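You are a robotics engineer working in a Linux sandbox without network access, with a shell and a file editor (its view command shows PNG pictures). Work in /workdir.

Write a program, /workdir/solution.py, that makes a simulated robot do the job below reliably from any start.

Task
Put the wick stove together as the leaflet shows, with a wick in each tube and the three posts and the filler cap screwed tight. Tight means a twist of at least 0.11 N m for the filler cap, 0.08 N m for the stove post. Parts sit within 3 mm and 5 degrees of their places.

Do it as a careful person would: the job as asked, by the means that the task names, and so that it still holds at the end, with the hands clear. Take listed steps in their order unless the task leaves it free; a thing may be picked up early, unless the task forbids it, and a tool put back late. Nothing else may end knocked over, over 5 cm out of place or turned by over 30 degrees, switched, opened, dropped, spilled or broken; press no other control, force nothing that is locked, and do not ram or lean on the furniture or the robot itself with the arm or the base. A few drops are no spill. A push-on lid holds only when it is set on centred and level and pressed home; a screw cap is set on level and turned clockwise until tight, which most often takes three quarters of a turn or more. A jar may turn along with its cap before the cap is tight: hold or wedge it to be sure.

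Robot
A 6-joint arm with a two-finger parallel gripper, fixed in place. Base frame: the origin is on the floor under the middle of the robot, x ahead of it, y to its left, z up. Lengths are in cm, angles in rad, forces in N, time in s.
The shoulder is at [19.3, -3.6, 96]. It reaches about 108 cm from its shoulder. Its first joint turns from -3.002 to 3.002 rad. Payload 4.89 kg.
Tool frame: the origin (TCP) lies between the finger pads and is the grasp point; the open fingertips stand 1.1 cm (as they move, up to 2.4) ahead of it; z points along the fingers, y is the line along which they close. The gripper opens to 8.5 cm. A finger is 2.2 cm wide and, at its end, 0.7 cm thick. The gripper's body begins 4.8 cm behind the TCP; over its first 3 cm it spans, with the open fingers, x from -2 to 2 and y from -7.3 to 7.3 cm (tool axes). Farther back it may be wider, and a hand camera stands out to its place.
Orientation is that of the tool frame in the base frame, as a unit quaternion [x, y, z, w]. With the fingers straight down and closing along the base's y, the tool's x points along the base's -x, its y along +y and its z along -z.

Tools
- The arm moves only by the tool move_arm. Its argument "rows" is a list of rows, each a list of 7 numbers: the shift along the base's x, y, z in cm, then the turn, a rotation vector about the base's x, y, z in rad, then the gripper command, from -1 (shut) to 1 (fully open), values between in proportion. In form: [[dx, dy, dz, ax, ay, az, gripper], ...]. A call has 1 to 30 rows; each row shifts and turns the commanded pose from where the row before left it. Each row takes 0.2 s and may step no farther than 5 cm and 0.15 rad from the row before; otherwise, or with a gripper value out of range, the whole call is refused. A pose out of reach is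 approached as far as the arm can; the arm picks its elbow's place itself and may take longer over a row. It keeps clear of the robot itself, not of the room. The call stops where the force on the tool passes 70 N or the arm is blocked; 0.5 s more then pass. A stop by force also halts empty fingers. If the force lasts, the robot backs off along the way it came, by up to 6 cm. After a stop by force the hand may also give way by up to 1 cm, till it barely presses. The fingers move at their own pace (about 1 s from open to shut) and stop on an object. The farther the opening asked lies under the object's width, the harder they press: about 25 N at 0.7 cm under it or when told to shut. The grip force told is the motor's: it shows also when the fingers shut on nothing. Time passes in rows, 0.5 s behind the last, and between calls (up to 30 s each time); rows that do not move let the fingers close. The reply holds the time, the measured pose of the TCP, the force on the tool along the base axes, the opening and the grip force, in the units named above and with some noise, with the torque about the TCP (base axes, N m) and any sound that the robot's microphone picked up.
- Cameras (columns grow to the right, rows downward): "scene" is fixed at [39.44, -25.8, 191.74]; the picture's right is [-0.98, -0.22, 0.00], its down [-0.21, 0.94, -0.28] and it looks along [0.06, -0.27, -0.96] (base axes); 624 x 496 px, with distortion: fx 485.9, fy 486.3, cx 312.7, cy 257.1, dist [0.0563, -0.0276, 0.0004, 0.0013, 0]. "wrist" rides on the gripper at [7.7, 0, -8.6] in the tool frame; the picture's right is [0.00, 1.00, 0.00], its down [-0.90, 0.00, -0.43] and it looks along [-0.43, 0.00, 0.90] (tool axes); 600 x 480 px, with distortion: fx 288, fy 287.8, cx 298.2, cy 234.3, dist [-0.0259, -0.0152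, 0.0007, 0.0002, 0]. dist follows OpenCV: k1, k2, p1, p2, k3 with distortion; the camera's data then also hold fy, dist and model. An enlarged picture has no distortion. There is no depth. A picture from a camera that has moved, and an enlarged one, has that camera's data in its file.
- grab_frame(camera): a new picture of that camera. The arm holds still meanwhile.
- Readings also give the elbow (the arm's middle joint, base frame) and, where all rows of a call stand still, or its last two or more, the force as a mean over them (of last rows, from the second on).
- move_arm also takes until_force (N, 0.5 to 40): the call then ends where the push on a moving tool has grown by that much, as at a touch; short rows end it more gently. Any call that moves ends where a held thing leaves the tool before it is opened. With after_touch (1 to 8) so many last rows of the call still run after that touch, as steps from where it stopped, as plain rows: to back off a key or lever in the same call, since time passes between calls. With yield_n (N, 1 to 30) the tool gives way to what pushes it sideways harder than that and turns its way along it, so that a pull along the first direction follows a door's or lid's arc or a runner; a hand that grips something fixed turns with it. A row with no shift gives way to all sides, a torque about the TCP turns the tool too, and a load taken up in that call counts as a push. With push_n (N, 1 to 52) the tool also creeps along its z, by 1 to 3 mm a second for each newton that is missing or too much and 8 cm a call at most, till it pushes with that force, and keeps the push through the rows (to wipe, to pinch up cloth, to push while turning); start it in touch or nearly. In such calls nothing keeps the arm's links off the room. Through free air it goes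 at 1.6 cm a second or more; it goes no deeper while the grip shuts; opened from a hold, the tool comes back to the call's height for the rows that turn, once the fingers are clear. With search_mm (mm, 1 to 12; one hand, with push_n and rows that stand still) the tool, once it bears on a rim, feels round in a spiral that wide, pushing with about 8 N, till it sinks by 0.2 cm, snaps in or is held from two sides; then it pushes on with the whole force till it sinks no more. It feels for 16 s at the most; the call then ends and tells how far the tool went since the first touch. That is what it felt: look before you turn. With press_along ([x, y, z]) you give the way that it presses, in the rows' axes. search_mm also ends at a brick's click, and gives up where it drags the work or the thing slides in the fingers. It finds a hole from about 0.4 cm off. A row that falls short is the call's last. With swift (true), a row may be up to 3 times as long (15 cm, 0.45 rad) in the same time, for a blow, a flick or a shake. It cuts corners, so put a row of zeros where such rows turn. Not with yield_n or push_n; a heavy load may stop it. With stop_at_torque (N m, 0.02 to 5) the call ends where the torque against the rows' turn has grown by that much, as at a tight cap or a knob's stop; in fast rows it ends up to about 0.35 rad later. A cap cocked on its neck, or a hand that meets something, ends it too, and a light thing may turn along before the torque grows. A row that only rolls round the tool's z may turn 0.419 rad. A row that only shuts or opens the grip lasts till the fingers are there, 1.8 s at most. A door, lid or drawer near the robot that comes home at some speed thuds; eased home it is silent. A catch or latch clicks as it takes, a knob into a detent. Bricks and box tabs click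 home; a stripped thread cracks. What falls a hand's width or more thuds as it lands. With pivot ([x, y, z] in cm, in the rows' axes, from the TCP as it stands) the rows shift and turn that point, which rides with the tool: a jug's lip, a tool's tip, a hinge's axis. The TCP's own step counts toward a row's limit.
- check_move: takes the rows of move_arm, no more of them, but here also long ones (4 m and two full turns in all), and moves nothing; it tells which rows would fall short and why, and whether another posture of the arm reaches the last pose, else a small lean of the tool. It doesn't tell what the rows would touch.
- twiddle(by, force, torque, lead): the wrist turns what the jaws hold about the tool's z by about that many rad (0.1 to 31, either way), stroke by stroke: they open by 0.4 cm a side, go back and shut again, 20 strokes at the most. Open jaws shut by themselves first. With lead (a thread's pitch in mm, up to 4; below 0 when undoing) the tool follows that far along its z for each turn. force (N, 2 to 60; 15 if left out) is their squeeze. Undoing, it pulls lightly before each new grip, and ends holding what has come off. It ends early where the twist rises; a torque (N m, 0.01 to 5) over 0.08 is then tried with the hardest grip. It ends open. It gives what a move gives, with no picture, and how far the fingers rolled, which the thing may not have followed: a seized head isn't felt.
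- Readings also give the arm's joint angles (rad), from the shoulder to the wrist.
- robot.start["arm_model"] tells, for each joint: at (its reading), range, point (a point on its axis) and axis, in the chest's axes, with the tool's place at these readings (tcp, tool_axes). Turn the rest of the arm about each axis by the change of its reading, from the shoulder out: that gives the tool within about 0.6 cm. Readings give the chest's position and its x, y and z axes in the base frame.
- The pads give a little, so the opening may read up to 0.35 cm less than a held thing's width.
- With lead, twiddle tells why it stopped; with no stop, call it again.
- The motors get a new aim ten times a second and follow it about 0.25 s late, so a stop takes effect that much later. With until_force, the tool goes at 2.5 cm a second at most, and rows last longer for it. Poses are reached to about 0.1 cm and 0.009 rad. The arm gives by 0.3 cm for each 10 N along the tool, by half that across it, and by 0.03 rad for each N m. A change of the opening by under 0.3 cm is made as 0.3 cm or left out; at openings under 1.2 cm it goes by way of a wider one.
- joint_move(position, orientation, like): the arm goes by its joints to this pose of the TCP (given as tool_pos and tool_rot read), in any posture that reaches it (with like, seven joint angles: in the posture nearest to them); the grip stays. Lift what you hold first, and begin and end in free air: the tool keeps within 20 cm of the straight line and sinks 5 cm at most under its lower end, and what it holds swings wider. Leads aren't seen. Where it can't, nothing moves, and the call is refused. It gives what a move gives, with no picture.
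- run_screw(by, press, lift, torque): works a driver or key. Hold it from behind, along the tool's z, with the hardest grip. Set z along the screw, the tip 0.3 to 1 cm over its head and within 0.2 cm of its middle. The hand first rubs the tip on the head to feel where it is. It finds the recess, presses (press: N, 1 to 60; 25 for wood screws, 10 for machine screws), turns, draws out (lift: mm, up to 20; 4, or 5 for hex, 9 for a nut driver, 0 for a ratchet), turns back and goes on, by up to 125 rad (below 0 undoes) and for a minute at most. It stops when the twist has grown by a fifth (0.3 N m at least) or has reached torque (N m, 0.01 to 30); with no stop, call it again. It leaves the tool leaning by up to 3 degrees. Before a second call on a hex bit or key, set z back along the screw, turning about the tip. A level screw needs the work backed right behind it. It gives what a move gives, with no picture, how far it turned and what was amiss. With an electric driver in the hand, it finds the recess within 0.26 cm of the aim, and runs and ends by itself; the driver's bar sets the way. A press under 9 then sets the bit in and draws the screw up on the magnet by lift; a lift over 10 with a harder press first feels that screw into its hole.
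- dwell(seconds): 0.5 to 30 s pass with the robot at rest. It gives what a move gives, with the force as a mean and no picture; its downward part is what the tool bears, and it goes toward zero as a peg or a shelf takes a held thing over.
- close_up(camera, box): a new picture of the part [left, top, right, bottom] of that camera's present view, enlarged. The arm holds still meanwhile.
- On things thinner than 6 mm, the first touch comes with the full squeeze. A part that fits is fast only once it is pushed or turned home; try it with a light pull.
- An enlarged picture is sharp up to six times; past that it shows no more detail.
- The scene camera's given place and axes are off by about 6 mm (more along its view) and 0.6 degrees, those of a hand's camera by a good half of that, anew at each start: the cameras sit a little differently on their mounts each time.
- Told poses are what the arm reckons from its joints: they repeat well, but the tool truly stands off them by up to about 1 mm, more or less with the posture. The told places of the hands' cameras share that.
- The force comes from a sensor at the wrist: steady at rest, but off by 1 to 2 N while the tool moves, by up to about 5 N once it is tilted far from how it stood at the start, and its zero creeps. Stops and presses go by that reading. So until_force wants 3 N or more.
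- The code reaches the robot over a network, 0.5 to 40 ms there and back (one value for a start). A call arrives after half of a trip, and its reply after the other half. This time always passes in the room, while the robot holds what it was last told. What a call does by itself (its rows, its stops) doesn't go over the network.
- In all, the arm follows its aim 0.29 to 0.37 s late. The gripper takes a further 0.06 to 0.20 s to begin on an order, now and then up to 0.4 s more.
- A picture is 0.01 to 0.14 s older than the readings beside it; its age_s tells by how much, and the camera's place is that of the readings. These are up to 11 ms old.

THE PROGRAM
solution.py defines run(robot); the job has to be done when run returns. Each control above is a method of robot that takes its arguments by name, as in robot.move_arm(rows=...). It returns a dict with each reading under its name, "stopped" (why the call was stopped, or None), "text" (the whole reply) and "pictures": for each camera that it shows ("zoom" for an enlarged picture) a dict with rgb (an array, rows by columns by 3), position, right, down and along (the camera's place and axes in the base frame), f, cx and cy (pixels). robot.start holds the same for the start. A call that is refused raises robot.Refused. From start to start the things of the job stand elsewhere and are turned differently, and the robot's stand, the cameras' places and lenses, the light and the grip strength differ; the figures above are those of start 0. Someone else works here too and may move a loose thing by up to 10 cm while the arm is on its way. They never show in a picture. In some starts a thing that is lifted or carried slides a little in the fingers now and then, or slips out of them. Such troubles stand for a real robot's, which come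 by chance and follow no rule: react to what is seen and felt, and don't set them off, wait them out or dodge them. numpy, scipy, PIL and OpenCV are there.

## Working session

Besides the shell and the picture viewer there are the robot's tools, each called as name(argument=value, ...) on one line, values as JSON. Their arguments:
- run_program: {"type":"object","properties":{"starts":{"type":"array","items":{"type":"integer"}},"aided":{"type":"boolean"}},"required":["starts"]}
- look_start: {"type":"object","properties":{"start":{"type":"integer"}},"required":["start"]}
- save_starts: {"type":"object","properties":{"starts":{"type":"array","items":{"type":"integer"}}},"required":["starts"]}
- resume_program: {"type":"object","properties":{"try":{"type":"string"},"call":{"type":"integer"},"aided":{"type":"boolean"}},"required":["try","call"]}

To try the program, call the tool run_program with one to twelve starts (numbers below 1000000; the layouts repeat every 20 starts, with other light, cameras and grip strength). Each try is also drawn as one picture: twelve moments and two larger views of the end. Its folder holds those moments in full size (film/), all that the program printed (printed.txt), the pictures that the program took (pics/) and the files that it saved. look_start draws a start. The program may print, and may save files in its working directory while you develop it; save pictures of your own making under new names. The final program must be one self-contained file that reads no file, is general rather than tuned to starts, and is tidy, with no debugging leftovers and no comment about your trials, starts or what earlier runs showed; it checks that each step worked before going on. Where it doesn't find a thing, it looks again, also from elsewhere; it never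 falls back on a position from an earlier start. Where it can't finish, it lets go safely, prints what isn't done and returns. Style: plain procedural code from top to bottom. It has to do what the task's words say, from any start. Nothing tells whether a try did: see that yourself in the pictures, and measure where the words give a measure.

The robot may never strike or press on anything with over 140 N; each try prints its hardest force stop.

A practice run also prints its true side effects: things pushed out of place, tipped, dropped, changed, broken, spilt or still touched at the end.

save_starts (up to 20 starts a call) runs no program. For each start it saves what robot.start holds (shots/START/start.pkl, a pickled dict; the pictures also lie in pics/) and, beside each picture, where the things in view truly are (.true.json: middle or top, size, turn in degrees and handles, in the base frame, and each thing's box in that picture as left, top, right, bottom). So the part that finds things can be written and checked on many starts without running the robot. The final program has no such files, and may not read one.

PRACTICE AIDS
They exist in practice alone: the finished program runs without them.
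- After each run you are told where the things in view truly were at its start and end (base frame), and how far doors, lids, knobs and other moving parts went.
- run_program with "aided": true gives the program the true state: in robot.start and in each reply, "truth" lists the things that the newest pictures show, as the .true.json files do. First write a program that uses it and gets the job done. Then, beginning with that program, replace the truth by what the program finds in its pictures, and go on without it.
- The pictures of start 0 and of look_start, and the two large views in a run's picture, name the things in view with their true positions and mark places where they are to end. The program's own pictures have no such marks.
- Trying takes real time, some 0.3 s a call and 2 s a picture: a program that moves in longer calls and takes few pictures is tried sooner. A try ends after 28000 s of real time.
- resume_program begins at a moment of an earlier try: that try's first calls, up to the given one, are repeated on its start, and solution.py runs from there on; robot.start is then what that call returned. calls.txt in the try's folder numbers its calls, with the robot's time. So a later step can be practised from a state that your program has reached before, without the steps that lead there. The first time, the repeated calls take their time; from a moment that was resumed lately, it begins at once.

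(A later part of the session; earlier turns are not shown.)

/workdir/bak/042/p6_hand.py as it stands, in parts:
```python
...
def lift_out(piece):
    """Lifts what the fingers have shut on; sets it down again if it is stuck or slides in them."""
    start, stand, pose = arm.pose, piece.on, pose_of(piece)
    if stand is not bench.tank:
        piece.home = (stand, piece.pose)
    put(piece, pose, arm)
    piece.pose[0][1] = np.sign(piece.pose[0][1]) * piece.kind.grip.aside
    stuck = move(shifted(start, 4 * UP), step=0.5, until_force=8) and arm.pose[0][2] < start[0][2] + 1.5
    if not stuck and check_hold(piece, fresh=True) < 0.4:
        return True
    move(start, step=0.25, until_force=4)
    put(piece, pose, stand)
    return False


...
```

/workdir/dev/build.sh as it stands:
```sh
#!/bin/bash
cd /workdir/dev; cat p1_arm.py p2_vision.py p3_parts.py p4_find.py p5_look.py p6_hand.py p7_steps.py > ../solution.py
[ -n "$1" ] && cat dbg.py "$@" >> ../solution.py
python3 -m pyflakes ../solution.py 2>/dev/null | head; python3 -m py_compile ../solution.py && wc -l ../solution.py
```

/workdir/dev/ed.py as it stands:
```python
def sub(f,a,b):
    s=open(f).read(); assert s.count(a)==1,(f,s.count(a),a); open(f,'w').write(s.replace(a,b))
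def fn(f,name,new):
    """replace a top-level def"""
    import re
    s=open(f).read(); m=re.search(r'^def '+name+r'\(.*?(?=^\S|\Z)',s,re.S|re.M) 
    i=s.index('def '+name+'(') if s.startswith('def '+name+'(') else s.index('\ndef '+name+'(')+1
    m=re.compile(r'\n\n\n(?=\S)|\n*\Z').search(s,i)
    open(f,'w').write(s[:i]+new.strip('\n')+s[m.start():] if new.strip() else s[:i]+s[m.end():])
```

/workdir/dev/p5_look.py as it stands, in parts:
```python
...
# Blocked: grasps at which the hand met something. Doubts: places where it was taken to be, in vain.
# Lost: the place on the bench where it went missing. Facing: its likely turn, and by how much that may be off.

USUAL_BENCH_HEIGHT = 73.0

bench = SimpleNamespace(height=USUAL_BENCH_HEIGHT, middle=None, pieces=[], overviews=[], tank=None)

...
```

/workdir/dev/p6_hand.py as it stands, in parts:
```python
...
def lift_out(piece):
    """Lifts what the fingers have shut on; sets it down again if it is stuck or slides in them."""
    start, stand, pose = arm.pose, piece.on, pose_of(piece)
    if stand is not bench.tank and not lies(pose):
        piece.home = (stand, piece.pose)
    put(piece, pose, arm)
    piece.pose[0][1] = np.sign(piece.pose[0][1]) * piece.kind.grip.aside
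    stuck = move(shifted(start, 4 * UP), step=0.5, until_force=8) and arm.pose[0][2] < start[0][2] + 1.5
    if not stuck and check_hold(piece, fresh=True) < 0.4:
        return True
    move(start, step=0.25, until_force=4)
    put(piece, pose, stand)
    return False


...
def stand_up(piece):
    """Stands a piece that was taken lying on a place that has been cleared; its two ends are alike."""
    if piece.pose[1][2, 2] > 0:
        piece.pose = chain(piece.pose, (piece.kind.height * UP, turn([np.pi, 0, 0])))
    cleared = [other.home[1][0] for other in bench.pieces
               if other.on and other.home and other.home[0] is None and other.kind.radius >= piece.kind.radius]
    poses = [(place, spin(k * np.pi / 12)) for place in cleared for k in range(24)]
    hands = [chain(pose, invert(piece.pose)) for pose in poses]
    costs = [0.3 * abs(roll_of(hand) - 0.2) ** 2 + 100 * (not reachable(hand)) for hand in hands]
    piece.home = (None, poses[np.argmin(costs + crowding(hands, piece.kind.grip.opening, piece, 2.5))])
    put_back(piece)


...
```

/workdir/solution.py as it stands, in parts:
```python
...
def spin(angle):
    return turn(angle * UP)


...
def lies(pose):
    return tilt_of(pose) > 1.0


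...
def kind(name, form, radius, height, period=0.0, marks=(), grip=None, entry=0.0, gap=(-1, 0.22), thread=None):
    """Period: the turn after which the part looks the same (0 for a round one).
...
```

run_program(starts=[60,61,62,63,65,66,67,68,71,72,75,78], aided=true)

```text
start 60: the program ran to its end; ended at 1320 s after 599 calls; force stops 0; side effects: none; picture: runs/074_start60/film.png
truly, at the start (base frame, cm): stove tank middle [46.3, -61.0, 77.6], turned -133.0 degrees; burner plate middle [60.8, -46.9, 74.4], turned -138.0 degrees; stiff wick middle [56.3, -29.4, 76.3], turned -142.0 degrees; stiff wick middle [53.4, -31.6, 76.3], turned -142.0 degrees; stiff wick middle [50.6, -33.8, 76.3], turned -142.0 degrees; stiff wick middle [47.7, -36.0, 76.3], turned -142.0 degrees; stiff wick middle [58.6, -32.4, 76.3], turned -142.0 degrees; stiff wick middle [55.8, -34.6, 76.3], turned -142.0 degrees; stiff wick middle [52.9, -36.8, 76.3], turned -142.0 degrees; stiff wick middle [50.1, -39.0, 76.3], turned -142.0 degrees; narrow chimney middle [64.5, -25.6, 76.5], turned -162.0 degrees; middle chimney middle [31.8, -73.2, 77.4], turned -134.0 degrees; green jacket middle [29.6, -96.9, 78.3], turned -94.0 degrees; flame spreader middle [8.0, -85.4, 74.5], turned -5.0 degrees; pan ring middle [78.1, -38.5, 74.2], turned -115.0 degrees; filler cap middle [54.2, -84.0, 73.8], turned -68.0 degrees
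truly, at the end (base frame, cm): stove tank middle [46.3, -61.0, 77.6], turned -134.0 degrees; burner plate middle [46.3, -60.9, 82.4], turned -179.0 degrees; stiff wick middle [56.3, -29.4, 76.3], turned -142.0 degrees; stiff wick middle [53.4, -31.6, 76.3], turned -142.0 degrees; stiff wick middle [50.6, -33.8, 76.3], turned -142.0 degrees; stiff wick middle [47.7, -36.0, 76.3], turned -142.0 degrees; stiff wick middle [58.6, -32.4, 76.3], turned -142.0 degrees; stiff wick middle [55.8, -34.6, 76.3], turned -142.0 degrees; stiff wick middle [52.9, -36.8, 76.3], turned -142.0 degrees; stiff wick middle [50.1, -39.0, 76.3], turned -142.0 degrees; narrow chimney middle [46.4, -60.9, 84.9], turned -114.0 degrees; middle chimney middle [46.3, -60.8, 85.8], turned 13.0 degrees; green jacket middle [46.3, -60.9, 86.7], turned 11.0 degrees; flame spreader middle [46.4, -60.8, 89.1], turned 125.0 degrees; pan ring middle [46.3, -60.9, 94.1], turned -134.0 degrees; filler cap middle [40.5, -55.4, 80.1], turned -39.0 degrees
cap(0, 0.37)s1+140 plat(0, 0.64)s1+47 chim(0, 0.64)s1+65 spre(0, 0.34)s1+48 chim(0, 0.61)s1+52 jack(0, 0.11)s1+52 post(0, 0.47)s0+48 post(0, 0.75)s0+31 post(0, 0.5)s0+30 ring(1, 0.09)s1+49

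start 61: the program ran to its end; ended at 2357 s after 1479 calls; force stops 0; side effects: none; picture: runs/074_start61/film.png
truly, at the start (base frame, cm): stove tank middle [58.4, -54.0, 77.6], turned -136.0 degrees; burner plate middle [76.8, -42.1, 74.4], turned -136.0 degrees; stiff wick middle [69.4, -26.6, 76.3], turned -132.0 degrees; stiff wick middle [67.0, -29.3, 76.3], turned -132.0 degrees; stiff wick middle [64.6, -32.0, 76.3], turned -132.0 degrees; stiff wick middle [62.1, -34.6, 76.3], turned -132.0 degrees; stiff wick middle [72.2, -29.2, 76.3], turned -132.0 degrees; stiff wick middle [69.8, -31.8, 76.3], turned -132.0 degrees; stiff wick middle [67.4, -34.5, 76.3], turned -132.0 degrees; stiff wick middle [65.0, -37.2, 76.3], turned -132.0 degrees; narrow chimney middle [77.5, -18.1, 76.5], turned 171.0 degrees; middle chimney middle [48.9, -71.6, 77.4], turned -141.0 degrees; green jacket middle [71.0, -81.5, 78.3], turned 85.0 degrees; flame spreader middle [26.6, -76.0, 74.5], turned -77.0 degrees; pan ring middle [93.0, -30.3, 74.2], turned -119.0 degrees; filler cap middle [34.3, -55.9, 73.8], turned 76.0 degrees
truly, at the end (base frame, cm): stove tank middle [58.4, -54.0, 77.6], turned -136.0 degrees; burner plate middle [58.3, -54.0, 82.4], turned 134.0 degrees; stiff wick middle [69.4, -26.6, 76.3], turned -132.0 degrees; stiff wick middle [67.0, -29.3, 76.3], turned -132.0 degrees; stiff wick middle [64.6, -32.0, 76.3], turned -132.0 degrees; stiff wick middle [62.1, -34.6, 76.3], turned -132.0 degrees; stiff wick middle [72.2, -29.2, 76.3], turned -132.0 degrees; stiff wick middle [69.8, -31.8, 76.3], turned -132.0 degrees; stiff wick middle [67.4, -34.5, 76.3], turned -132.0 degrees; stiff wick middle [65.0, -37.2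, 76.3], turned -132.0 degrees; narrow chimney middle [58.3, -54.0, 84.9], turned 138.0 degrees; middle chimney middle [58.2, -54.0, 85.8], turned -50.0 degrees; green jacket middle [58.3, -54.0, 86.7], turned -9.0 degrees; flame spreader middle [58.3, -53.9, 89.1], turned -105.0 degrees; pan ring middle [58.5, -54.0, 94.1], turned 104.0 degrees; filler cap middle [33.8, -57.2, 73.8], turned -133.0 degrees
filler cap (0, 0.52) FAILED 29 1021 the filler cap does not go into its place [([33.8, -57.2, 73.8], [73.0, 74.6], 180, -133.0)]
plat(1, 0.81)s1+54 chim(0, 0.01)s1+47 spre(0, 0.1)s2+69 chim(0, 0.3)s1+52 jack(0, 0.52)s1+52 post(0, 0.4)s0+48 post(0, 0.57)s0+46 post(0, 0.89)s0+36 ring(0, 0.06)s1+52

start 62: the program ran to its end; ended at 1225 s after 545 calls; force stops 0; side effects: none; picture: runs/074_start62/film.png
truly, at the start (base frame, cm): stove tank middle [57.3, -50.7, 77.6], turned -141.0 degrees; burner plate middle [78.7, -43.6, 74.4], turned -142.0 degrees; stiff wick middle [67.2, -20.4, 76.3], turned -133.0 degrees; stiff wick middle [64.7, -23.0, 76.3], turned -133.0 degrees; stiff wick middle [62.3, -25.6, 76.3], turned -133.0 degrees; stiff wick middle [59.8, -28.3, 76.3], turned -133.0 degrees; stiff wick middle [70.0, -23.0, 76.3], turned -133.0 degrees; stiff wick middle [67.5, -25.6, 76.3], turned -133.0 degrees; stiff wick middle [65.0, -28.2, 76.3], turned -133.0 degrees; stiff wick middle [62.6, -30.9, 76.3], turned -133.0 degrees; narrow chimney middle [80.5, -10.7, 76.5], turned -70.0 degrees; middle chimney middle [47.4, -66.0, 77.4], turned -132.0 degrees; green jacket middle [43.2, -79.6, 78.3], turned 44.0 degrees; flame spreader middle [25.0, -78.7, 74.5], turned -124.0 degrees; pan ring middle [88.7, -27.9, 74.2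], turned -115.0 degrees; filler cap middle [36.9, -44.4, 73.8], turned -64.0 degrees
truly, at the end (base frame, cm): stove tank middle [57.3, -50.7, 77.6], turned -141.0 degrees; burner plate middle [57.3, -50.9, 82.4], turned 175.0 degrees; stiff wick middle [67.2, -20.4, 76.3], turned -133.0 degrees; stiff wick middle [64.7, -23.0, 76.3], turned -133.0 degrees; stiff wick middle [62.3, -25.6, 76.3], turned -133.0 degrees; stiff wick middle [70.0, -23.0, 76.3], turned -133.0 degrees; stiff wick middle [67.5, -25.6, 76.3], turned -133.0 degrees; stiff wick middle [65.0, -28.2, 76.3], turned -133.0 degrees; stiff wick middle [62.6, -30.9, 76.3], turned -133.0 degrees; narrow chimney middle [57.2, -50.8, 84.9], turned -114.0 degrees; middle chimney middle [57.2, -50.7, 85.8], turned -164.0 degrees; green jacket middle [57.4, -50.8, 86.7], turned 129.0 degrees; flame spreader middle [57.2, -50.8, 89.1], turned 15.0 degrees; pan ring middle [57.4, -50.7, 94.1], turned -141.0 degrees; filler cap middle [52.2, -44.5, 80.1], turned 15.0 degrees; stove post middle [60.1, -43.1, 86.7], turned 138.0 degrees
cap(0, 0.47)s1+48 plat(0, 0.66)s1+62 chim(0, 0.02)s1+64 spre(0, 0.37)s1+47 chim(0, 0.35)s2+71 jack(0, 0.22)s1+52 post(0, 0.07)s0+48 post(0, 0.08)s0+33 post(0, 0.38)s0+31 ring(0, 0.66)s1+47

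start 63: the program ran to its end; ended at 1298 s after 563 calls; force stops 0; side effects: none; picture: runs/074_start63/film.png
truly, at the start (base frame, cm): stove tank middle [45.8, -55.2, 77.6], turned -141.0 degrees; burner plate middle [67.6, -47.2, 74.4], turned -125.0 degrees; stiff wick middle [59.1, -29.2, 76.3], turned -132.0 degrees; stiff wick middle [56.7, -31.9, 76.3], turned -132.0 degrees; stiff wick middle [54.3, -34.5, 76.3], turned -132.0 degrees; stiff wick middle [51.8, -37.2, 76.3], turned -132.0 degrees; stiff wick middle [61.9, -31.8, 76.3], turned -132.0 degrees; stiff wick middle [59.5, -34.4, 76.3], turned -132.0 degrees; stiff wick middle [57.1, -37.1, 76.3], turned -132.0 degrees; stiff wick middle [54.6, -39.8, 76.3], turned -132.0 degrees; narrow chimney middle [65.0, -24.0, 76.5], turned -43.0 degrees; middle chimney middle [57.7, -78.9, 77.4], turned -117.0 degrees; green jacket middle [19.4, -84.5, 78.3], turned 14.0 degrees; flame spreader middle [6.8, -77.1, 74.5], turned -63.0 degrees; pan ring middle [82.1, -33.4, 74.2], turned -125.0 degrees; filler cap middle [35.3, -71.5, 73.8], turned -18.0 degrees
truly, at the end (base frame, cm): stove tank middle [45.6, -55.2, 77.6], turned -142.0 degrees; burner plate middle [45.6, -55.2, 82.4], turned 83.0 degrees; stiff wick middle [59.1, -29.2, 76.3], turned -132.0 degrees; stiff wick middle [56.7, -31.9, 76.3], turned -132.0 degrees; stiff wick middle [54.3, -34.5, 76.3], turned -132.0 degrees; stiff wick middle [51.8, -37.2, 76.3], turned -132.0 degrees; stiff wick middle [61.9, -31.8, 76.3], turned -132.0 degrees; stiff wick middle [59.5, -34.4, 76.3], turned -132.0 degrees; stiff wick middle [57.1, -37.1, 76.3], turned -132.0 degrees; stiff wick middle [54.6, -39.8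, 76.3], turned -132.0 degrees; narrow chimney middle [45.6, -55.2, 84.9], turned -138.0 degrees; middle chimney middle [74.4, -95.8, 77.7], turned 135.0 degrees; green jacket middle [30.7, -87.2, 78.8], turned 65.0 degrees; flame spreader middle [45.7, -55.3, 89.1], turned -75.0 degrees; pan ring middle [45.7, -55.2, 94.1], turned -142.0 degrees; filler cap middle [40.7, -48.9, 80.1], turned -83.0 degrees
middle chimney (1, 0.74) FAILED 227 307 gave up [([74.4, -95.8, 77.7], [72.6, 82.7], 90, 135.0)]
green jacket (0, 0.89) FAILED 309 401 gave up [([30.7, -87.2, 78.8], [70.6, 87.0], 90, 65.0)]
cap(0, 0.53)s1+48 plat(0, 0.62)s1+47 chim(0, 0.17)s1+44 spre(0, 0.23)s1+47 post(0, 0.59)s0+49 post(0, 0.12)s0+32 post(0, 0.8)s0+29 ring(0, 0.34)s1+50

start 65: the program ran to its end; ended at 1237 s after 541 calls; force stops 0; side effects: none; picture: runs/074_start65/film.png
truly, at the start (base frame, cm): stove tank middle [50.9, -57.1, 77.6], turned -134.0 degrees; burner plate middle [69.7, -50.0, 74.4], turned -136.0 degrees; stiff wick middle [54.4, -32.2, 76.3], turned -126.0 degrees; stiff wick middle [52.3, -35.1, 76.3], turned -126.0 degrees; stiff wick middle [59.6, -31.5, 76.3], turned -126.0 degrees; stiff wick middle [57.5, -34.4, 76.3], turned -126.0 degrees; stiff wick middle [55.3, -37.4, 76.3], turned -126.0 degrees; narrow chimney middle [69.1, -19.4, 76.5], turned 102.0 degrees; middle chimney middle [37.5, -70.7, 77.4], turned -135.0 degrees; green jacket middle [44.0, -84.4, 78.3], turned -26.0 degrees; flame spreader middle [17.2, -79.3, 74.5], turned -108.0 degrees; pan ring middle [81.9, -31.7, 74.2], turned -126.0 degrees; filler cap middle [7.8, -75.8, 73.8], turned -36.0 degrees; stove post middle [28.6, -64.2, 80.9], turned -124.0 degrees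; stove post middle [25.8, -68.4, 80.9], turned -124.0 degrees; stove post middle [23.0, -72.5, 80.9], turned -124.0 degrees
truly, at the end (base frame, cm): stove tank middle [50.6, -57.1, 77.6], turned -137.0 degrees; burner plate middle [50.7, -57.2, 82.4], turned 178.0 degrees; stiff wick middle [58.6, -26.4, 76.3], turned -126.0 degrees; stiff wick middle [56.5, -29.3, 76.3], turned -126.0 degrees; stiff wick middle [54.4, -32.2, 76.3], turned -126.0 degrees; stiff wick middle [52.3, -35.1, 76.3], turned -126.0 degrees; stiff wick middle [61.7, -28.6, 76.3], turned -126.0 degrees; stiff wick middle [59.6, -31.5, 76.3], turned -126.0 degrees; stiff wick middle [57.4, -34.4, 76.3], turned -126.0 degrees; narrow chimney middle [50.7, -57.1, 84.9], turned 163.0 degrees; middle chimney middle [50.6, -57.1, 85.8], turned -83.0 degrees; green jacket middle [50.7, -57.1, 86.7], turned -73.0 degrees; flame spreader middle [50.7, -57.0, 89.1], turned -175.0 degrees; pan ring middle [50.6, -57.0, 94.1], turned -136.0 degrees; filler cap middle [45.1, -51.3, 80.1], turned -108.0 degrees; stove post middle [53.0, -49.3, 86.7], turned -125.0 degrees
cap(0, 0.04)s1+69 plat(0, 0.71)s1+48 chim(0, 0.72)s1+66 spre(0, 0.87)s1+49 chim(1, 0.15)s1+52 jack(0, 0.39)s1+52 post(0, 0.18)s0+49 post(0, 0.09)s0+33 post(0, 0.3)s0+39 ring(0, 0.08)s1+46

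start 66: the program ran to its end; ended at 2469 s after 1436 calls; force stops 0; side effects: stove inner on the floor; picture: runs/074_start66/film.png
truly, at the start (base frame, cm): stove tank middle [48.5, -57.9, 77.6], turned -128.0 degrees; burner plate middle [64.8, -46.1, 74.4], turned -136.0 degrees; stiff wick middle [59.8, -27.4, 76.3], turned -140.0 degrees; stiff wick middle [57.1, -29.7, 76.3], turned -140.0 degrees; stiff wick middle [54.3, -32.1, 76.3], turned -140.0 degrees; stiff wick middle [51.6, -34.4, 76.3], turned -140.0 degrees; stiff wick middle [62.3, -30.3, 76.3], turned -140.0 degrees; stiff wick middle [59.5, -32.6, 76.3], turned -140.0 degrees; stiff wick middle [56.8, -35.0, 76.3], turned -140.0 degrees; stiff wick middle [54.0, -37.3, 76.3], turned -140.0 degrees; narrow chimney middle [64.4, -21.5, 76.5], turned -143.0 degrees; middle chimney middle [33.8, -71.3, 77.4], turned 18.0 degrees; green jacket middle [21.3, -86.6, 78.3], turned -109.0 degrees; flame spreader middle [56.7, -75.2, 74.5], turned -151.0 degrees; pan ring middle [81.6, -35.0, 74.2], turned -115.0 degrees; filler cap middle [16.9, -64.0, 73.8], turned 66.0 degrees
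truly, at the end (base frame, cm): stove tank middle [48.5, -57.9, 77.6], turned -129.0 degrees; burner plate middle [48.5, -57.9, 82.4], turned -84.0 degrees; stiff wick middle [59.8, -27.4, 76.3], turned -140.0 degrees; stiff wick middle [57.1, -29.7, 76.3], turned -140.0 degrees; stiff wick middle [54.3, -32.1, 76.3], turned -140.0 degrees; stiff wick middle [51.6, -34.4, 76.3], turned -140.0 degrees; stiff wick middle [62.3, -30.3, 76.3], turned -140.0 degrees; stiff wick middle [59.5, -32.6, 76.3], turned -140.0 degrees; stiff wick middle [56.8, -35.0, 76.3], turned -140.0 degrees; stiff wick middle [54.0, -37.3, 76.3], turned -140.0 degrees; narrow chimney middle [37.6, -17.3, 3.6], turned -52.0 degrees; middle chimney middle [48.5, -57.9, 85.8], turned -6.0 degrees; green jacket middle [48.5, -57.8, 86.7], turned -133.0 degrees; flame spreader middle [56.7, -75.2, 74.5], turned -151.0 degrees; pan ring middle [48.4, -58.0, 94.1], turned -129.0 degrees; filler cap middle [35.5, -58.0, 73.8], turned 144.0 degrees
filler cap (1, 0.62) FAILED 36 1042 the filler cap does not go into its place [([35.5, -58.0, 73.8], [73.0, 74.6], 180, 144.0)]
narrow chimney (0, 0.36) FAILED 1093 1176 gave up [([37.6, -17.3, 3.6], [0.1, 7.1], 0, -52.0)]
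plat(0, 0.75)s1+49 chim(0, 0.25)s1+50 jack(0, 0.14)s1+52 post(0, 0.85)s0+45 post(0, 0.01)s0+32 post(0, 0.86)s0+30 ring(0, 0.7)s1+49

start 67: the program ran to its end; ended at 1371 s after 544 calls; force stops 0; side effects: stove inner on the floor; stove ring was dropped, not set down; stove middle was dropped, not set down; stove outer was dropped, not set down; stove inner was dropped, not set down; picture: runs/074_start67/film.png
truly, at the start (base frame, cm): stove tank middle [59.9, -54.4, 77.6], turned -137.0 degrees; burner plate middle [80.8, -46.0, 74.4], turned -125.0 degrees; stiff wick middle [71.0, -22.9, 76.3], turned -137.0 degrees; stiff wick middle [68.3, -25.3, 76.3], turned -137.0 degrees; stiff wick middle [65.7, -27.8, 76.3], turned -137.0 degrees; stiff wick middle [63.1, -30.2, 76.3], turned -137.0 degrees; stiff wick middle [73.6, -25.7, 76.3], turned -137.0 degrees; stiff wick middle [70.9, -28.1, 76.3], turned -137.0 degrees; stiff wick middle [68.3, -30.6, 76.3], turned -137.0 degrees; stiff wick middle [65.6, -33.0, 76.3], turned -137.0 degrees; narrow chimney middle [79.7, -13.4, 76.5], turned 50.0 degrees; middle chimney middle [49.8, -72.5, 77.4], turned -107.0 degrees; green jacket middle [36.0, -82.8, 78.3], turned -50.0 degrees; flame spreader middle [22.3, -76.3, 74.5], turned 117.0 degrees; pan ring middle [94.6, -28.0, 74.2], turned -28.0 degrees; filler cap middle [70.5, -71.8, 73.8], turned -58.0 degrees
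truly, at the end (base frame, cm): stove tank middle [59.9, -54.4, 77.6], turned -137.0 degrees; burner plate middle [59.8, -54.4, 82.4], turned -94.0 degrees; stiff wick middle [71.1, -22.9, 76.3], turned -138.0 degrees; stiff wick middle [68.4, -25.3, 76.3], turned -138.0 degrees; stiff wick middle [65.7, -27.8, 76.3], turned -138.0 degrees; stiff wick middle [63.1, -30.2, 76.3], turned -138.0 degrees; stiff wick middle [73.6, -25.8, 76.3], turned -138.0 degrees; stiff wick middle [71.0, -28.2, 76.3], turned -138.0 degrees; stiff wick middle [68.4, -30.5, 76.3], turned -133.0 degrees; stiff wick middle [65.6, -33.0, 76.3], turned -138.0 degrees; narrow chimney middle [105.9, 30.4, 2.9], turned -172.0 degrees; middle chimney middle [59.7, -54.3, 85.8], turned 175.0 degrees; green jacket middle [59.9, -54.4, 86.7], turned -54.0 degrees; flame spreader middle [22.3, -76.3, 74.5], turned 117.0 degrees; pan ring middle [59.8, -54.4, 94.1], turned -17.0 degrees; filler cap middle [76.2, -70.3, 74.5], turned -23.0 degrees
filler cap (0, 0.09) FAILED 28 147 gave up [([76.2, -70.3, 74.5], [72.8, 76.2], 90, -23.0)]
narrow chimney (0, 0.38) FAILED 192 281 gave up [([105.9, 30.4, 2.9], [-0.5, 6.2], 90, -172.0)]
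plat(0, 0.91)s1+43 chim(0, 0.76)s1+51 jack(0, 0.79)s1+54 post(0, 0.36)s0+45 post(0, 0.31)s0+32 post(0, 0.94)s0+30 ring(0, 0.85)s1+49

start 68: the program ran to its end; ended at 2757 s after 1640 calls; force stops 0; side effects: none; picture: runs/074_start68/film.png
truly, at the start (base frame, cm): stove tank middle [52.2, -52.0, 77.6], turned -138.0 degrees; burner plate middle [73.3, -44.9, 74.4], turned -131.0 degrees; stiff wick middle [63.3, -21.5, 76.3], turned -137.0 degrees; stiff wick middle [60.6, -23.9, 76.3], turned -137.0 degrees; stiff wick middle [58.0, -26.4, 76.3], turned -137.0 degrees; stiff wick middle [55.3, -28.8, 76.3], turned -137.0 degrees; stiff wick middle [65.8, -24.3, 76.3], turned -137.0 degrees; stiff wick middle [63.2, -26.7, 76.3], turned -137.0 degrees; stiff wick middle [60.6, -29.1, 76.3], turned -137.0 degrees; stiff wick middle [57.9, -31.6, 76.3], turned -137.0 degrees; narrow chimney middle [74.5, -14.5, 76.5], turned -135.0 degrees; middle chimney middle [42.7, -74.1, 77.4], turned 142.0 degrees; green jacket middle [36.9, -91.6, 78.3], turned -148.0 degrees; flame spreader middle [18.0, -74.1, 74.5], turned 118.0 degrees; pan ring middle [87.1, -29.2, 74.2], turned -123.0 degrees; filler cap middle [21.7, -61.3, 73.8], turned -140.0 degrees
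truly, at the end (base frame, cm): stove tank middle [52.2, -51.9, 77.6], turned -138.0 degrees; burner plate middle [52.2, -52.1, 82.4], turned -92.0 degrees; stiff wick middle [63.3, -21.5, 76.3], turned -137.0 degrees; stiff wick middle [60.6, -23.9, 76.3], turned -137.0 degrees; stiff wick middle [58.0, -26.4, 76.3], turned -137.0 degrees; stiff wick middle [55.3, -28.8, 76.3], turned -137.0 degrees; stiff wick middle [65.8, -24.3, 76.3], turned -137.0 degrees; stiff wick middle [63.2, -26.7, 76.3], turned -137.0 degrees; stiff wick middle [60.6, -29.1, 76.3], turned -137.0 degrees; stiff wick middle [57.9, -31.6, 76.3], turned -137.0 degrees; narrow chimney middle [52.2, -52.0, 84.9], turned -36.0 degrees; middle chimney middle [52.2, -51.9, 85.8], turned -114.0 degrees; green jacket middle [52.2, -52.0, 86.7], turned -59.0 degrees; flame spreader middle [52.1, -52.1, 89.1], turned 18.0 degrees; pan ring middle [52.2, -52.0, 94.1], turned -18.0 degrees; stove post middle [54.7, -44.1, 86.7], turned 147.0 degrees
filler cap (0, 0.12) FAILED 38 1041 the filler cap does not go into its place [([21.5, -59.8, 73.8], [73.0, 74.6], 180, -162.0)]
plat(0, 0.56)s1+47 chim(0, 0.77)s1+222 spre(0, 0.94)s1+47 chim(0, 0.32)s1+55 jack(0, 0.34)s1+53 post(0, 0.7)s0+48 post(0, 0.61)s0+46 post(0, 0.01)s0+32 ring(1, 0.2)s1+47

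start 71: the program ran to its end; ended at 1348 s after 672 calls; force stops 0; side effects: stove filler on the floor; picture: runs/074_start71/film.png
truly, at the start (base frame, cm): stove tank middle [55.0, -55.2, 77.6], turned -139.0 degrees; burner plate middle [71.4, -42.2, 74.4], turned -130.0 degrees; stiff wick middle [63.9, -26.7, 76.3], turned -134.0 degrees; stiff wick middle [61.4, -29.3, 76.3], turned -134.0 degrees; stiff wick middle [58.8, -31.9, 76.3], turned -134.0 degrees; stiff wick middle [56.3, -34.5, 76.3], turned -134.0 degrees; stiff wick middle [66.6, -29.4, 76.3], turned -134.0 degrees; stiff wick middle [64.1, -32.0, 76.3], turned -134.0 degrees; stiff wick middle [61.6, -34.5, 76.3], turned -134.0 degrees; stiff wick middle [59.0, -37.1, 76.3], turned -134.0 degrees; narrow chimney middle [69.8, -18.5, 76.5], turned 56.0 degrees; middle chimney middle [43.0, -69.5, 77.4], turned 112.0 degrees; green jacket middle [43.3, -91.7, 78.3], turned -38.0 degrees; flame spreader middle [24.8, -82.0, 74.5], turned 33.0 degrees; pan ring middle [86.6, -28.7, 74.2], turned -118.0 degrees; filler cap middle [50.4, -37.2, 73.8], turned 73.0 degrees
truly, at the end (base frame, cm): stove tank middle [55.0, -55.2, 77.6], turned -139.0 degrees; burner plate middle [55.2, -55.0, 82.8], turned -4.0 degrees; stiff wick middle [63.9, -26.7, 76.3], turned -134.0 degrees; stiff wick middle [61.4, -29.3, 76.3], turned -134.0 degrees; stiff wick middle [58.8, -31.9, 76.3], turned -134.0 degrees; stiff wick middle [56.3, -34.5, 76.3], turned -134.0 degrees; stiff wick middle [66.6, -29.4, 76.3], turned -134.0 degrees; stiff wick middle [64.1, -32.0, 76.3], turned -134.0 degrees; stiff wick middle [61.6, -34.5, 76.3], turned -134.0 degrees; stiff wick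 middle [59.0, -37.1, 76.3], turned -134.0 degrees; narrow chimney middle [55.6, -54.6, 85.3], turned -34.0 degrees; middle chimney middle [55.7, -54.5, 86.1], turned -175.0 degrees; green jacket middle [55.9, -54.5, 87.0], turned 89.0 degrees; flame spreader middle [56.3, -53.9, 89.4], turned -65.0 degrees; pan ring middle [60.6, -47.7, 86.8], turned 176.0 degrees; filler cap middle [88.5, 23.3, 1.5], turned 126.0 degrees
filler cap (0, 0.62) FAILED 32 168 gave up [([88.5, 23.3, 1.5], [-0.7, 3.6], 87, 126.0)]
pan ring (1, 0.91) FAILED 531 670 gave up [([60.6, -47.7, 86.8], [73.7, 99.8], 75, 176.0)]
plat(0, 0.75)s1+47 chim(0, 0.02)s1+50 spre(1, 0.05)s1+47 chim(0, 0.16)s1+52 jack(0, 0.36)s1+52 post(0, 0.13)s0+48 post(0, 0.16)s0+34 post(0, 0.17)s0+31

start 72: the program ran to its end; ended at 1145 s after 496 calls; force stops 0; side effects: stove middle was dropped, not set down; stove post2 was dropped, not set down; stove ring was dropped, not set down; stove plate was dropped, not set down; picture: runs/074_start72/film.png
truly, at the start (base frame, cm): stove tank middle [62.1, -49.8, 77.6], turned -134.0 degrees; burner plate middle [85.2, -40.5, 74.4], turned -126.0 degrees; stiff wick middle [71.5, -24.3, 76.3], turned -118.0 degrees; stiff wick middle [69.8, -27.5, 76.3], turned -118.0 degrees; stiff wick middle [68.1, -30.7, 76.3], turned -118.0 degrees; stiff wick middle [66.4, -33.9, 76.3], turned -118.0 degrees; stiff wick middle [74.8, -26.1, 76.3], turned -118.0 degrees; stiff wick middle [73.1, -29.3, 76.3], turned -118.0 degrees; stiff wick middle [71.4, -32.5, 76.3], turned -118.0 degrees; stiff wick middle [69.7, -35.7, 76.3], turned -118.0 degrees; narrow chimney middle [79.2, -10.2, 76.5], turned 14.0 degrees; middle chimney middle [55.3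, -68.7, 77.4], turned -111.0 degrees; green jacket middle [62.2, -84.7, 78.3], turned -63.0 degrees; flame spreader middle [25.8, -76.4, 74.5], turned 84.0 degrees; pan ring middle [96.6, -22.9, 74.2], turned -119.0 degrees; filler cap middle [21.6, -68.4, 73.8], turned -105.0 degrees
truly, at the end (base frame, cm): stove tank middle [62.0, -49.8, 77.6], turned -134.0 degrees; burner plate middle [62.0, -49.9, 82.4], turned -90.0 degrees; stiff wick middle [71.5, -24.3, 76.3], turned -118.0 degrees; stiff wick middle [69.8, -27.5, 76.3], turned -118.0 degrees; stiff wick middle [68.1, -30.7, 76.3], turned -118.0 degrees; stiff wick middle [66.4, -33.9, 76.3], turned -118.0 degrees; stiff wick middle [74.8, -26.1, 76.3], turned -118.0 degrees; stiff wick middle [73.1, -29.3, 76.3], turned -118.0 degrees; stiff wick middle [71.4, -32.5, 76.3], turned -118.0 degrees; stiff wick middle [69.7, -35.7, 76.3], turned -118.0 degrees; narrow chimney middle [61.9, -49.8, 84.9], turned -90.0 degrees; middle chimney middle [61.9, -49.7, 85.8], turned 178.0 degrees; green jacket middle [61.9, -49.8, 86.7], turned 11.0 degrees; flame spreader middle [61.8, -49.8, 89.1], turned 100.0 degrees; pan ring middle [61.9, -49.8, 94.1], turned -134.0 degrees; filler cap middle [56.2, -44.2, 80.1], turned -113.0 degrees
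cap(0, 0.66)s1+49 plat(1, 0.09)s1+49 chim(0, 0.22)s1+48 spre(0, 0.2)s1+44 chim(1, 0.34)s1+50 jack(0, 0.07)s1+55 post(0, 0.85)s0+47 post(0, 0.44)s0+35 post(0, 0.2)s0+34 ring(0, 0.73)s1+45

start 75: the program ran to its end; ended at 1289 s after 594 calls; force stops 0; side effects: none; picture: runs/074_start75/film.png
truly, at the start (base frame, cm): stove tank middle [51.0, -59.8, 77.6], turned -143.0 degrees; burner plate middle [69.8, -49.7, 74.4], turned -122.0 degrees; stiff wick middle [63.7, -32.3, 76.3], turned -138.0 degrees; stiff wick middle [61.0, -34.7, 76.3], turned -138.0 degrees; stiff wick middle [58.3, -37.1, 76.3], turned -138.0 degrees; stiff wick middle [55.6, -39.4, 76.3], turned -138.0 degrees; stiff wick middle [66.3, -35.1, 76.3], turned -138.0 degrees; stiff wick middle [63.6, -37.5, 76.3], turned -138.0 degrees; stiff wick middle [60.9, -39.9, 76.3], turned -138.0 degrees; stiff wick middle [58.2, -42.3, 76.3], turned -138.0 degrees; narrow chimney middle [70.1, -27.2, 76.5], turned -127.0 degrees; middle chimney middle [43.8, -84.6, 77.4], turned -78.0 degrees; green jacket middle [31.6, -100.5, 78.3], turned -175.0 degrees; flame spreader middle [11.9, -85.1, 74.5], turned 96.0 degrees; pan ring middle [86.1, -37.3, 74.2], turned -119.0 degrees; filler cap middle [43.4, -45.8, 73.8], turned 11.0 degrees
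truly, at the end (base frame, cm): stove tank middle [50.8, -59.9, 77.6], turned -146.0 degrees; burner plate middle [50.8, -60.0, 82.4], turned -56.0 degrees; stiff wick middle [63.8, -32.2, 76.3], turned -139.0 degrees; stiff wick middle [61.1, -34.6, 76.3], turned -139.0 degrees; stiff wick middle [58.4, -37.0, 76.3], turned -139.0 degrees; stiff wick middle [55.7, -39.4, 76.3], turned -139.0 degrees; stiff wick middle [66.3, -35.1, 76.3], turned -139.0 degrees; stiff wick middle [63.6, -37.5, 76.3], turned -139.0 degrees; stiff wick middle [60.9, -39.8, 76.3], turned -139.0 degrees; stiff wick middle [58.2, -42.0, 76.3], turned -157.0 degrees; narrow chimney middle [50.9, -60.0, 84.9], turned 178.0 degrees; middle chimney middle [46.7, -74.9, 77.6], turned -117.0 degrees; green jacket middle [50.8, -60.0, 86.7], turned 46.0 degrees; flame spreader middle [50.9, -60.0, 89.1], turned 110.0 degrees; pan ring middle [50.8, -59.8, 94.1], turned -146.0 degrees; filler cap middle [46.4, -53.2, 80.1], turned 125.0 degrees
middle chimney (1, 0.8) FAILED 252 370 gave up [([37.1, -92.1, 77.7], [71.7, 83.6], 90, -127.0)]
cap(0, 0.74)s1+52 plat(0, 0.74)s1+50 chim(1, 0.87)s1+71 spre(0, 0.51)s1+47 jack(0, 0.52)s1+54 post(0, 0.21)s0+51 post(0, 0.21)s0+36 post(0, 0.15)s0+32 ring(0, 0.7)s1+49

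start 78: the program ran to its end; ended at 1378 s after 600 calls; force stops 0; side effects: stove post2 was dropped, not set down; stove plate was dropped, not set down; stove middle was dropped, not set down; stove inner was dropped, not set down; stove ring was dropped, not set down; picture: runs/074_start78/film.png
truly, at the start (base frame, cm): stove tank middle [57.9, -58.6, 77.6], turned -132.0 degrees; burner plate middle [82.8, -52.3, 74.4], turned -137.0 degrees; stiff wick middle [67.9, -30.7, 76.3], turned -126.0 degrees; stiff wick middle [65.8, -33.6, 76.3], turned -126.0 degrees; stiff wick middle [63.7, -36.5, 76.3], turned -126.0 degrees; stiff wick middle [61.6, -39.5, 76.3], turned -126.0 degrees; stiff wick middle [71.0, -32.9, 76.3], turned -126.0 degrees; stiff wick middle [68.9, -35.8, 76.3], turned -126.0 degrees; stiff wick middle [66.8, -38.8, 76.3], turned -126.0 degrees; stiff wick middle [64.7, -41.7, 76.3], turned -126.0 degrees; narrow chimney middle [73.8, -24.8, 76.5], turned 67.0 degrees; middle chimney middle [46.4, -81.2, 77.4], turned -33.0 degrees; green jacket middle [33.4, -95.4, 78.3], turned -169.0 degrees; flame spreader middle [15.7, -84.5, 74.5], turned -157.0 degrees; pan ring middle [92.3, -30.8, 74.2], turned -135.0 degrees; filler cap middle [33.3, -63.0, 73.8], turned 96.0 degrees
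truly, at the end (base frame, cm): stove tank middle [57.8, -58.5, 77.6], turned -132.0 degrees; burner plate middle [57.9, -58.4, 82.4], turned -43.0 degrees; stiff wick middle [67.9, -30.7, 76.3], turned -126.0 degrees; stiff wick middle [65.8, -33.6, 76.3], turned -126.0 degrees; stiff wick middle [63.7, -36.5, 76.3], turned -126.0 degrees; stiff wick middle [71.0, -32.9, 76.3], turned -126.0 degrees; stiff wick middle [68.9, -35.8, 76.3], turned -126.0 degrees; stiff wick middle [64.7, -41.7, 76.3], turned -126.0 degrees; narrow chimney middle [57.9, -58.5, 84.9], turned 90.0 degrees; middle chimney middle [57.9, -58.5, 85.8], turned -60.0 degrees; green jacket middle [32.9, -99.4, 78.7], turned 180.0 degrees; flame spreader middle [57.9, -58.5, 89.1], turned -146.0 degrees; pan ring middle [57.8, -58.4, 94.1], turned -132.0 degrees; filler cap middle [51.9, -53.1, 80.1], turned 64.0 degrees; stove post middle [59.5, -50.5, 86.7], turned -94.0 degrees; stove post middle [63.9, -64.0, 86.7], turned -85.0 degrees
green jacket (1, 0.89) FAILED 333 435 gave up [([32.9, -99.4, 78.7], [71.7, 85.8], 90, 180.0)]
cap(0, 0.83)s1+51 plat(0, 0.74)s2+63 chim(1, 0.58)s1+76 spre(0, 0.46)s2+63 chim(0, 0.61)s1+52 post(0, 0.71)s0+46 post(0, 0.22)s0+35 post(0, 0.35)s0+34 ring(1, 0.08)s1+48
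```

```bash
cd /workdir
f(){ echo "== $1 $2-$3"; awk -v a=$2 -v b=$3 '{n=substr($1,2)+0} n>=a&&n<=b' runs/074_start$1/log.txt | grep -E "IDENTIFY|PLAN_GRASP|TROUBLE|STEP|SINK|SCREW|SITS|twiddle" | sed 's/np.float64//; s/array//' | cut -c1-110 | head -${4:-40}; }
f 60 25 185 34; grep -n "STEP" runs/074_start68/log.txt | head -5; f 68 1095 1330 60
```

```text
== 60 25-185
[37] IDENTIFY filler cap (([ 54.033, -83.965,  72.78 ]), (0.0))
[37] IDENTIFY flame spreader (([  7.913, -85.371,  72.78 ]), (0.0))
[37] IDENTIFY green jacket (([ 29.56 , -96.928,  72.78 ]), (0.0))
[37] IDENTIFY pan ring (([ 78.094, -38.585,  72.78 ]), (0.0))
[37] IDENTIFY burner plate (([ 60.699, -46.877,  72.78 ]), (0.0))
[37] IDENTIFY middle chimney (([ 31.605, -73.121,  72.78 ]), (0.0))
[37] IDENTIFY narrow chimney (([ 64.488, -25.603,  72.78 ]), (0.0))
[37] IDENTIFY wick block (([ 53.163, -34.211,  72.78 ]), (0.0))
[37] IDENTIFY post block (([ 17.977, -69.243,  72.78 ]), (0.0))
[37] STEP 1 filler cap
[37] PLAN_GRASP filler cap [ 53.896 -83.455  75.81 ] lean 0.30 roll -0.12
[50] TROUBLE practice drop
[57] IDENTIFY filler cap (([ 55.686, -86.215,  72.78 ]), (0.0))
[59] PLAN_GRASP filler cap [ 55.201 -85.729  75.832] lean 0.40 roll 0.40
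[79] SINK filler cap attempt 0 gap 1.08 off [ 0.033 -0.074]
[86] SINK filler cap attempt 1 gap 1.09 off [0.02  0.045]
[93] SINK filler cap attempt 2 gap 1.15 off [-0.038 -0.106]
[100] SINK filler cap attempt 3 gap 1.11 off [0.06  0.127]
[107] SINK filler cap attempt 4 gap 1.11 off [-0.194  0.043]
[114] SINK filler cap attempt 5 gap 1.09 off [ 0.138 -0.139]
[121] SINK filler cap attempt 6 gap 1.14 off [-0.055  0.201]
[128] SINK filler cap attempt 7 gap 1.13 off [-0.086 -0.29 ]
[135] SINK filler cap attempt 8 gap 1.11 off [0.247 0.112]
[136] TROUBLE the filler cap does not go into its place
[146] PLAN_GRASP filler cap [ 55.316 -85.653  75.832] lean 0.40 roll 0.40
[169] SINK filler cap attempt 0 gap 0.66 off [-0.03  -0.048]
[173]   twiddle {'by': 20.0, 'force': 20, 'torque': 0.18, 'lead': 3.0} 0 z 82.22 F [0.0, 0.2, -0.8] T [-0.02, 
[173] SCREW_TIGHT filler cap True
[177] SITS_RIGHT filler cap True [0. 0. 0.]
[177] STEP 5 burner plate
[177] PLAN_GRASP burner plate [ 60.699 -46.877  76.53 ] lean 0.00 roll -0.61
56:[38] STEP 1 filler cap
708:[1043] STEP 5 burner plate
739:[1090] STEP 7 narrow chimney
902:[1312] STEP 2 flame spreader
933:[1359] STEP 6 middle chimney
== 68 1095-1330
[1104] PLAN_GRASP narrow chimney [ 74.473 -14.289  79.228] lean 0.00 roll 1.45
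[1117] TROUBLE practice drop
[1124] IDENTIFY narrow chimney (([82.7  , -7.528, 75.523]), (1.6))
[1126] PLAN_GRASP narrow chimney [85.259 -9.094 76.227] lean 0.62 roll -0.27
[1133] PLAN_GRASP narrow chimney [83.14  -7.715 76.197] lean 0.95 roll 2.86
[1141] PLAN_GRASP narrow chimney [85.214 -9.02  76.379] lean 0.62 roll -0.29
[1149] PLAN_GRASP narrow chimney [85.185 -8.725 76.181] lean 0.95 roll 2.84
[1157] PLAN_GRASP narrow chimney [84.377 -8.157 76.386] lean 0.62 roll -0.32
[1165] PLAN_GRASP narrow chimney [84.274 -8.02  76.147] lean 0.95 roll 2.82
[1173] TROUBLE the fingers cannot get round the narrow chimney
[1176] PLAN_GRASP narrow chimney [84.372 -8.141 76.31 ] lean 0.62 roll -0.32
[1183] PLAN_GRASP narrow chimney [84.267 -8.025 76.181] lean 0.95 roll 2.82
[1191] PLAN_GRASP narrow chimney [84.38  -8.15  76.306] lean 0.62 roll -0.32
[1199] PLAN_GRASP narrow chimney [84.269 -8.007 76.167] lean 0.95 roll 2.82
[1207] PLAN_GRASP narrow chimney [84.374 -8.161 76.321] lean 0.62 roll -0.32
[1215] PLAN_GRASP narrow chimney [84.3   -8.035 76.161] lean 0.95 roll 2.82
[1223] TROUBLE the fingers cannot get round the narrow chimney
[1226] PLAN_GRASP narrow chimney [84.364 -8.195 76.319] lean 0.62 roll -0.32
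[1233] PLAN_GRASP narrow chimney [84.257 -8.012 76.164] lean 0.95 roll 2.82
[1241] PLAN_GRASP narrow chimney [84.37  -8.165 76.327] lean 0.62 roll -0.32
[1249] PLAN_GRASP narrow chimney [84.274 -8.022 76.169] lean 0.95 roll 2.82
[1257] PLAN_GRASP narrow chimney [85.329 -8.813 76.332] lean 0.62 roll -0.31
[1265] PLAN_GRASP narrow chimney [84.274 -8.042 76.173] lean 0.95 roll 2.82
[1284] PLAN_GRASP narrow chimney [ 74.524 -14.277  79.228] lean 0.00 roll 1.45
[1306] SINK narrow chimney attempt 0 gap 0.01 off [0.057 0.022]
[1312] SITS_RIGHT narrow chimney True [-0.009 -0.053  0.001]
[1312] STEP 2 flame spreader
[1312] PLAN_GRASP flame spreader [ 17.902 -73.589  76.986] lean 0.10 roll -0.24
[1322] TROUBLE practice drop
[1329] IDENTIFY flame spreader (([ 13.337, -72.878,  72.866]), (0.0))
```

```bash
cd /workdir/dev; python3 - <<'E'
from ed import sub,fn
sub('p5_look.py','''# Lost: the place on the bench where it went missing. Facing: its likely turn, and by how much that may be off.
''','''# Lost: the place on the bench where it went missing. Facing: its likely turn, and by how much that may be off.
# Cleared: the places on the bench from which standing pieces were taken, each with the radius left free.
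''')
sub('p5_look.py','middle=None, pieces=[], overviews=[], tank=None)','middle=None, pieces=[], overviews=[], cleared=[], tank=None)')
sub('p6_hand.py','''    if stand is not bench.tank and not lies(pose):
        piece.home = (stand, piece.pose)
''','''    if stand is not bench.tank:
        piece.home = (stand, piece.pose)
    if stand is None and not lies(pose):
        bench.cleared.append((pose[0], piece.kind.radius))
''')
sub('p6_hand.py','''    cleared = [other.home[1][0] for other in bench.pieces
               if other.on and other.home and other.home[0] is None and other.kind.radius >= piece.kind.radius]
    poses = [(place, spin(k * np.pi / 12)) for place in cleared for k in range(24)]
''','''    places = [place for place, radius in bench.cleared if radius >= piece.kind.radius]
    poses = [(place, spin(k * np.pi / 12)) for place in places for k in range(24)]
''')
E
./build.sh; cd ..; awk 'length>115{print FNR": "length}' solution.py; grep -nE "open\(|pickle|import os|note\(|truth" solution.py; grep -n "def lift_out" -A 20 solution.py; mkdir -p bak/075; cp dev/p[1-7]_*.py solution.py bak/075/
```

```text
1550 ../solution.py
1191:def lift_out(piece):
1192-    """Lifts what the fingers have shut on; sets it down again if it is stuck or slides in them."""
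1193-    start, stand, pose = arm.pose, piece.on, pose_of(piece)
1194-    if stand is not bench.tank:
1195-        piece.home = (stand, piece.pose)
1196-    if stand is None and not lies(pose):
1197-        bench.cleared.append((pose[0], piece.kind.radius))
1198-    put(piece, pose, arm)
1199-    piece.pose[0][1] = np.sign(piece.pose[0][1]) * piece.kind.grip.aside
1200-    stuck = move(shifted(start, 4 * UP), step=0.5, until_force=8) and arm.pose[0][2] < start[0][2] + 1.5
1201-    if not stuck and check_hold(piece, fresh=True) < 0.4:
1202-        return True
1203-    move(start, step=0.25, until_force=4)
1204-    put(piece, pose, stand)
1205-    return False
1206-
1207-
1208-def pick_up(piece):
1209-    for _ in range(5):
1210-        reach_round(piece)
1211-        set_opening(0)
```

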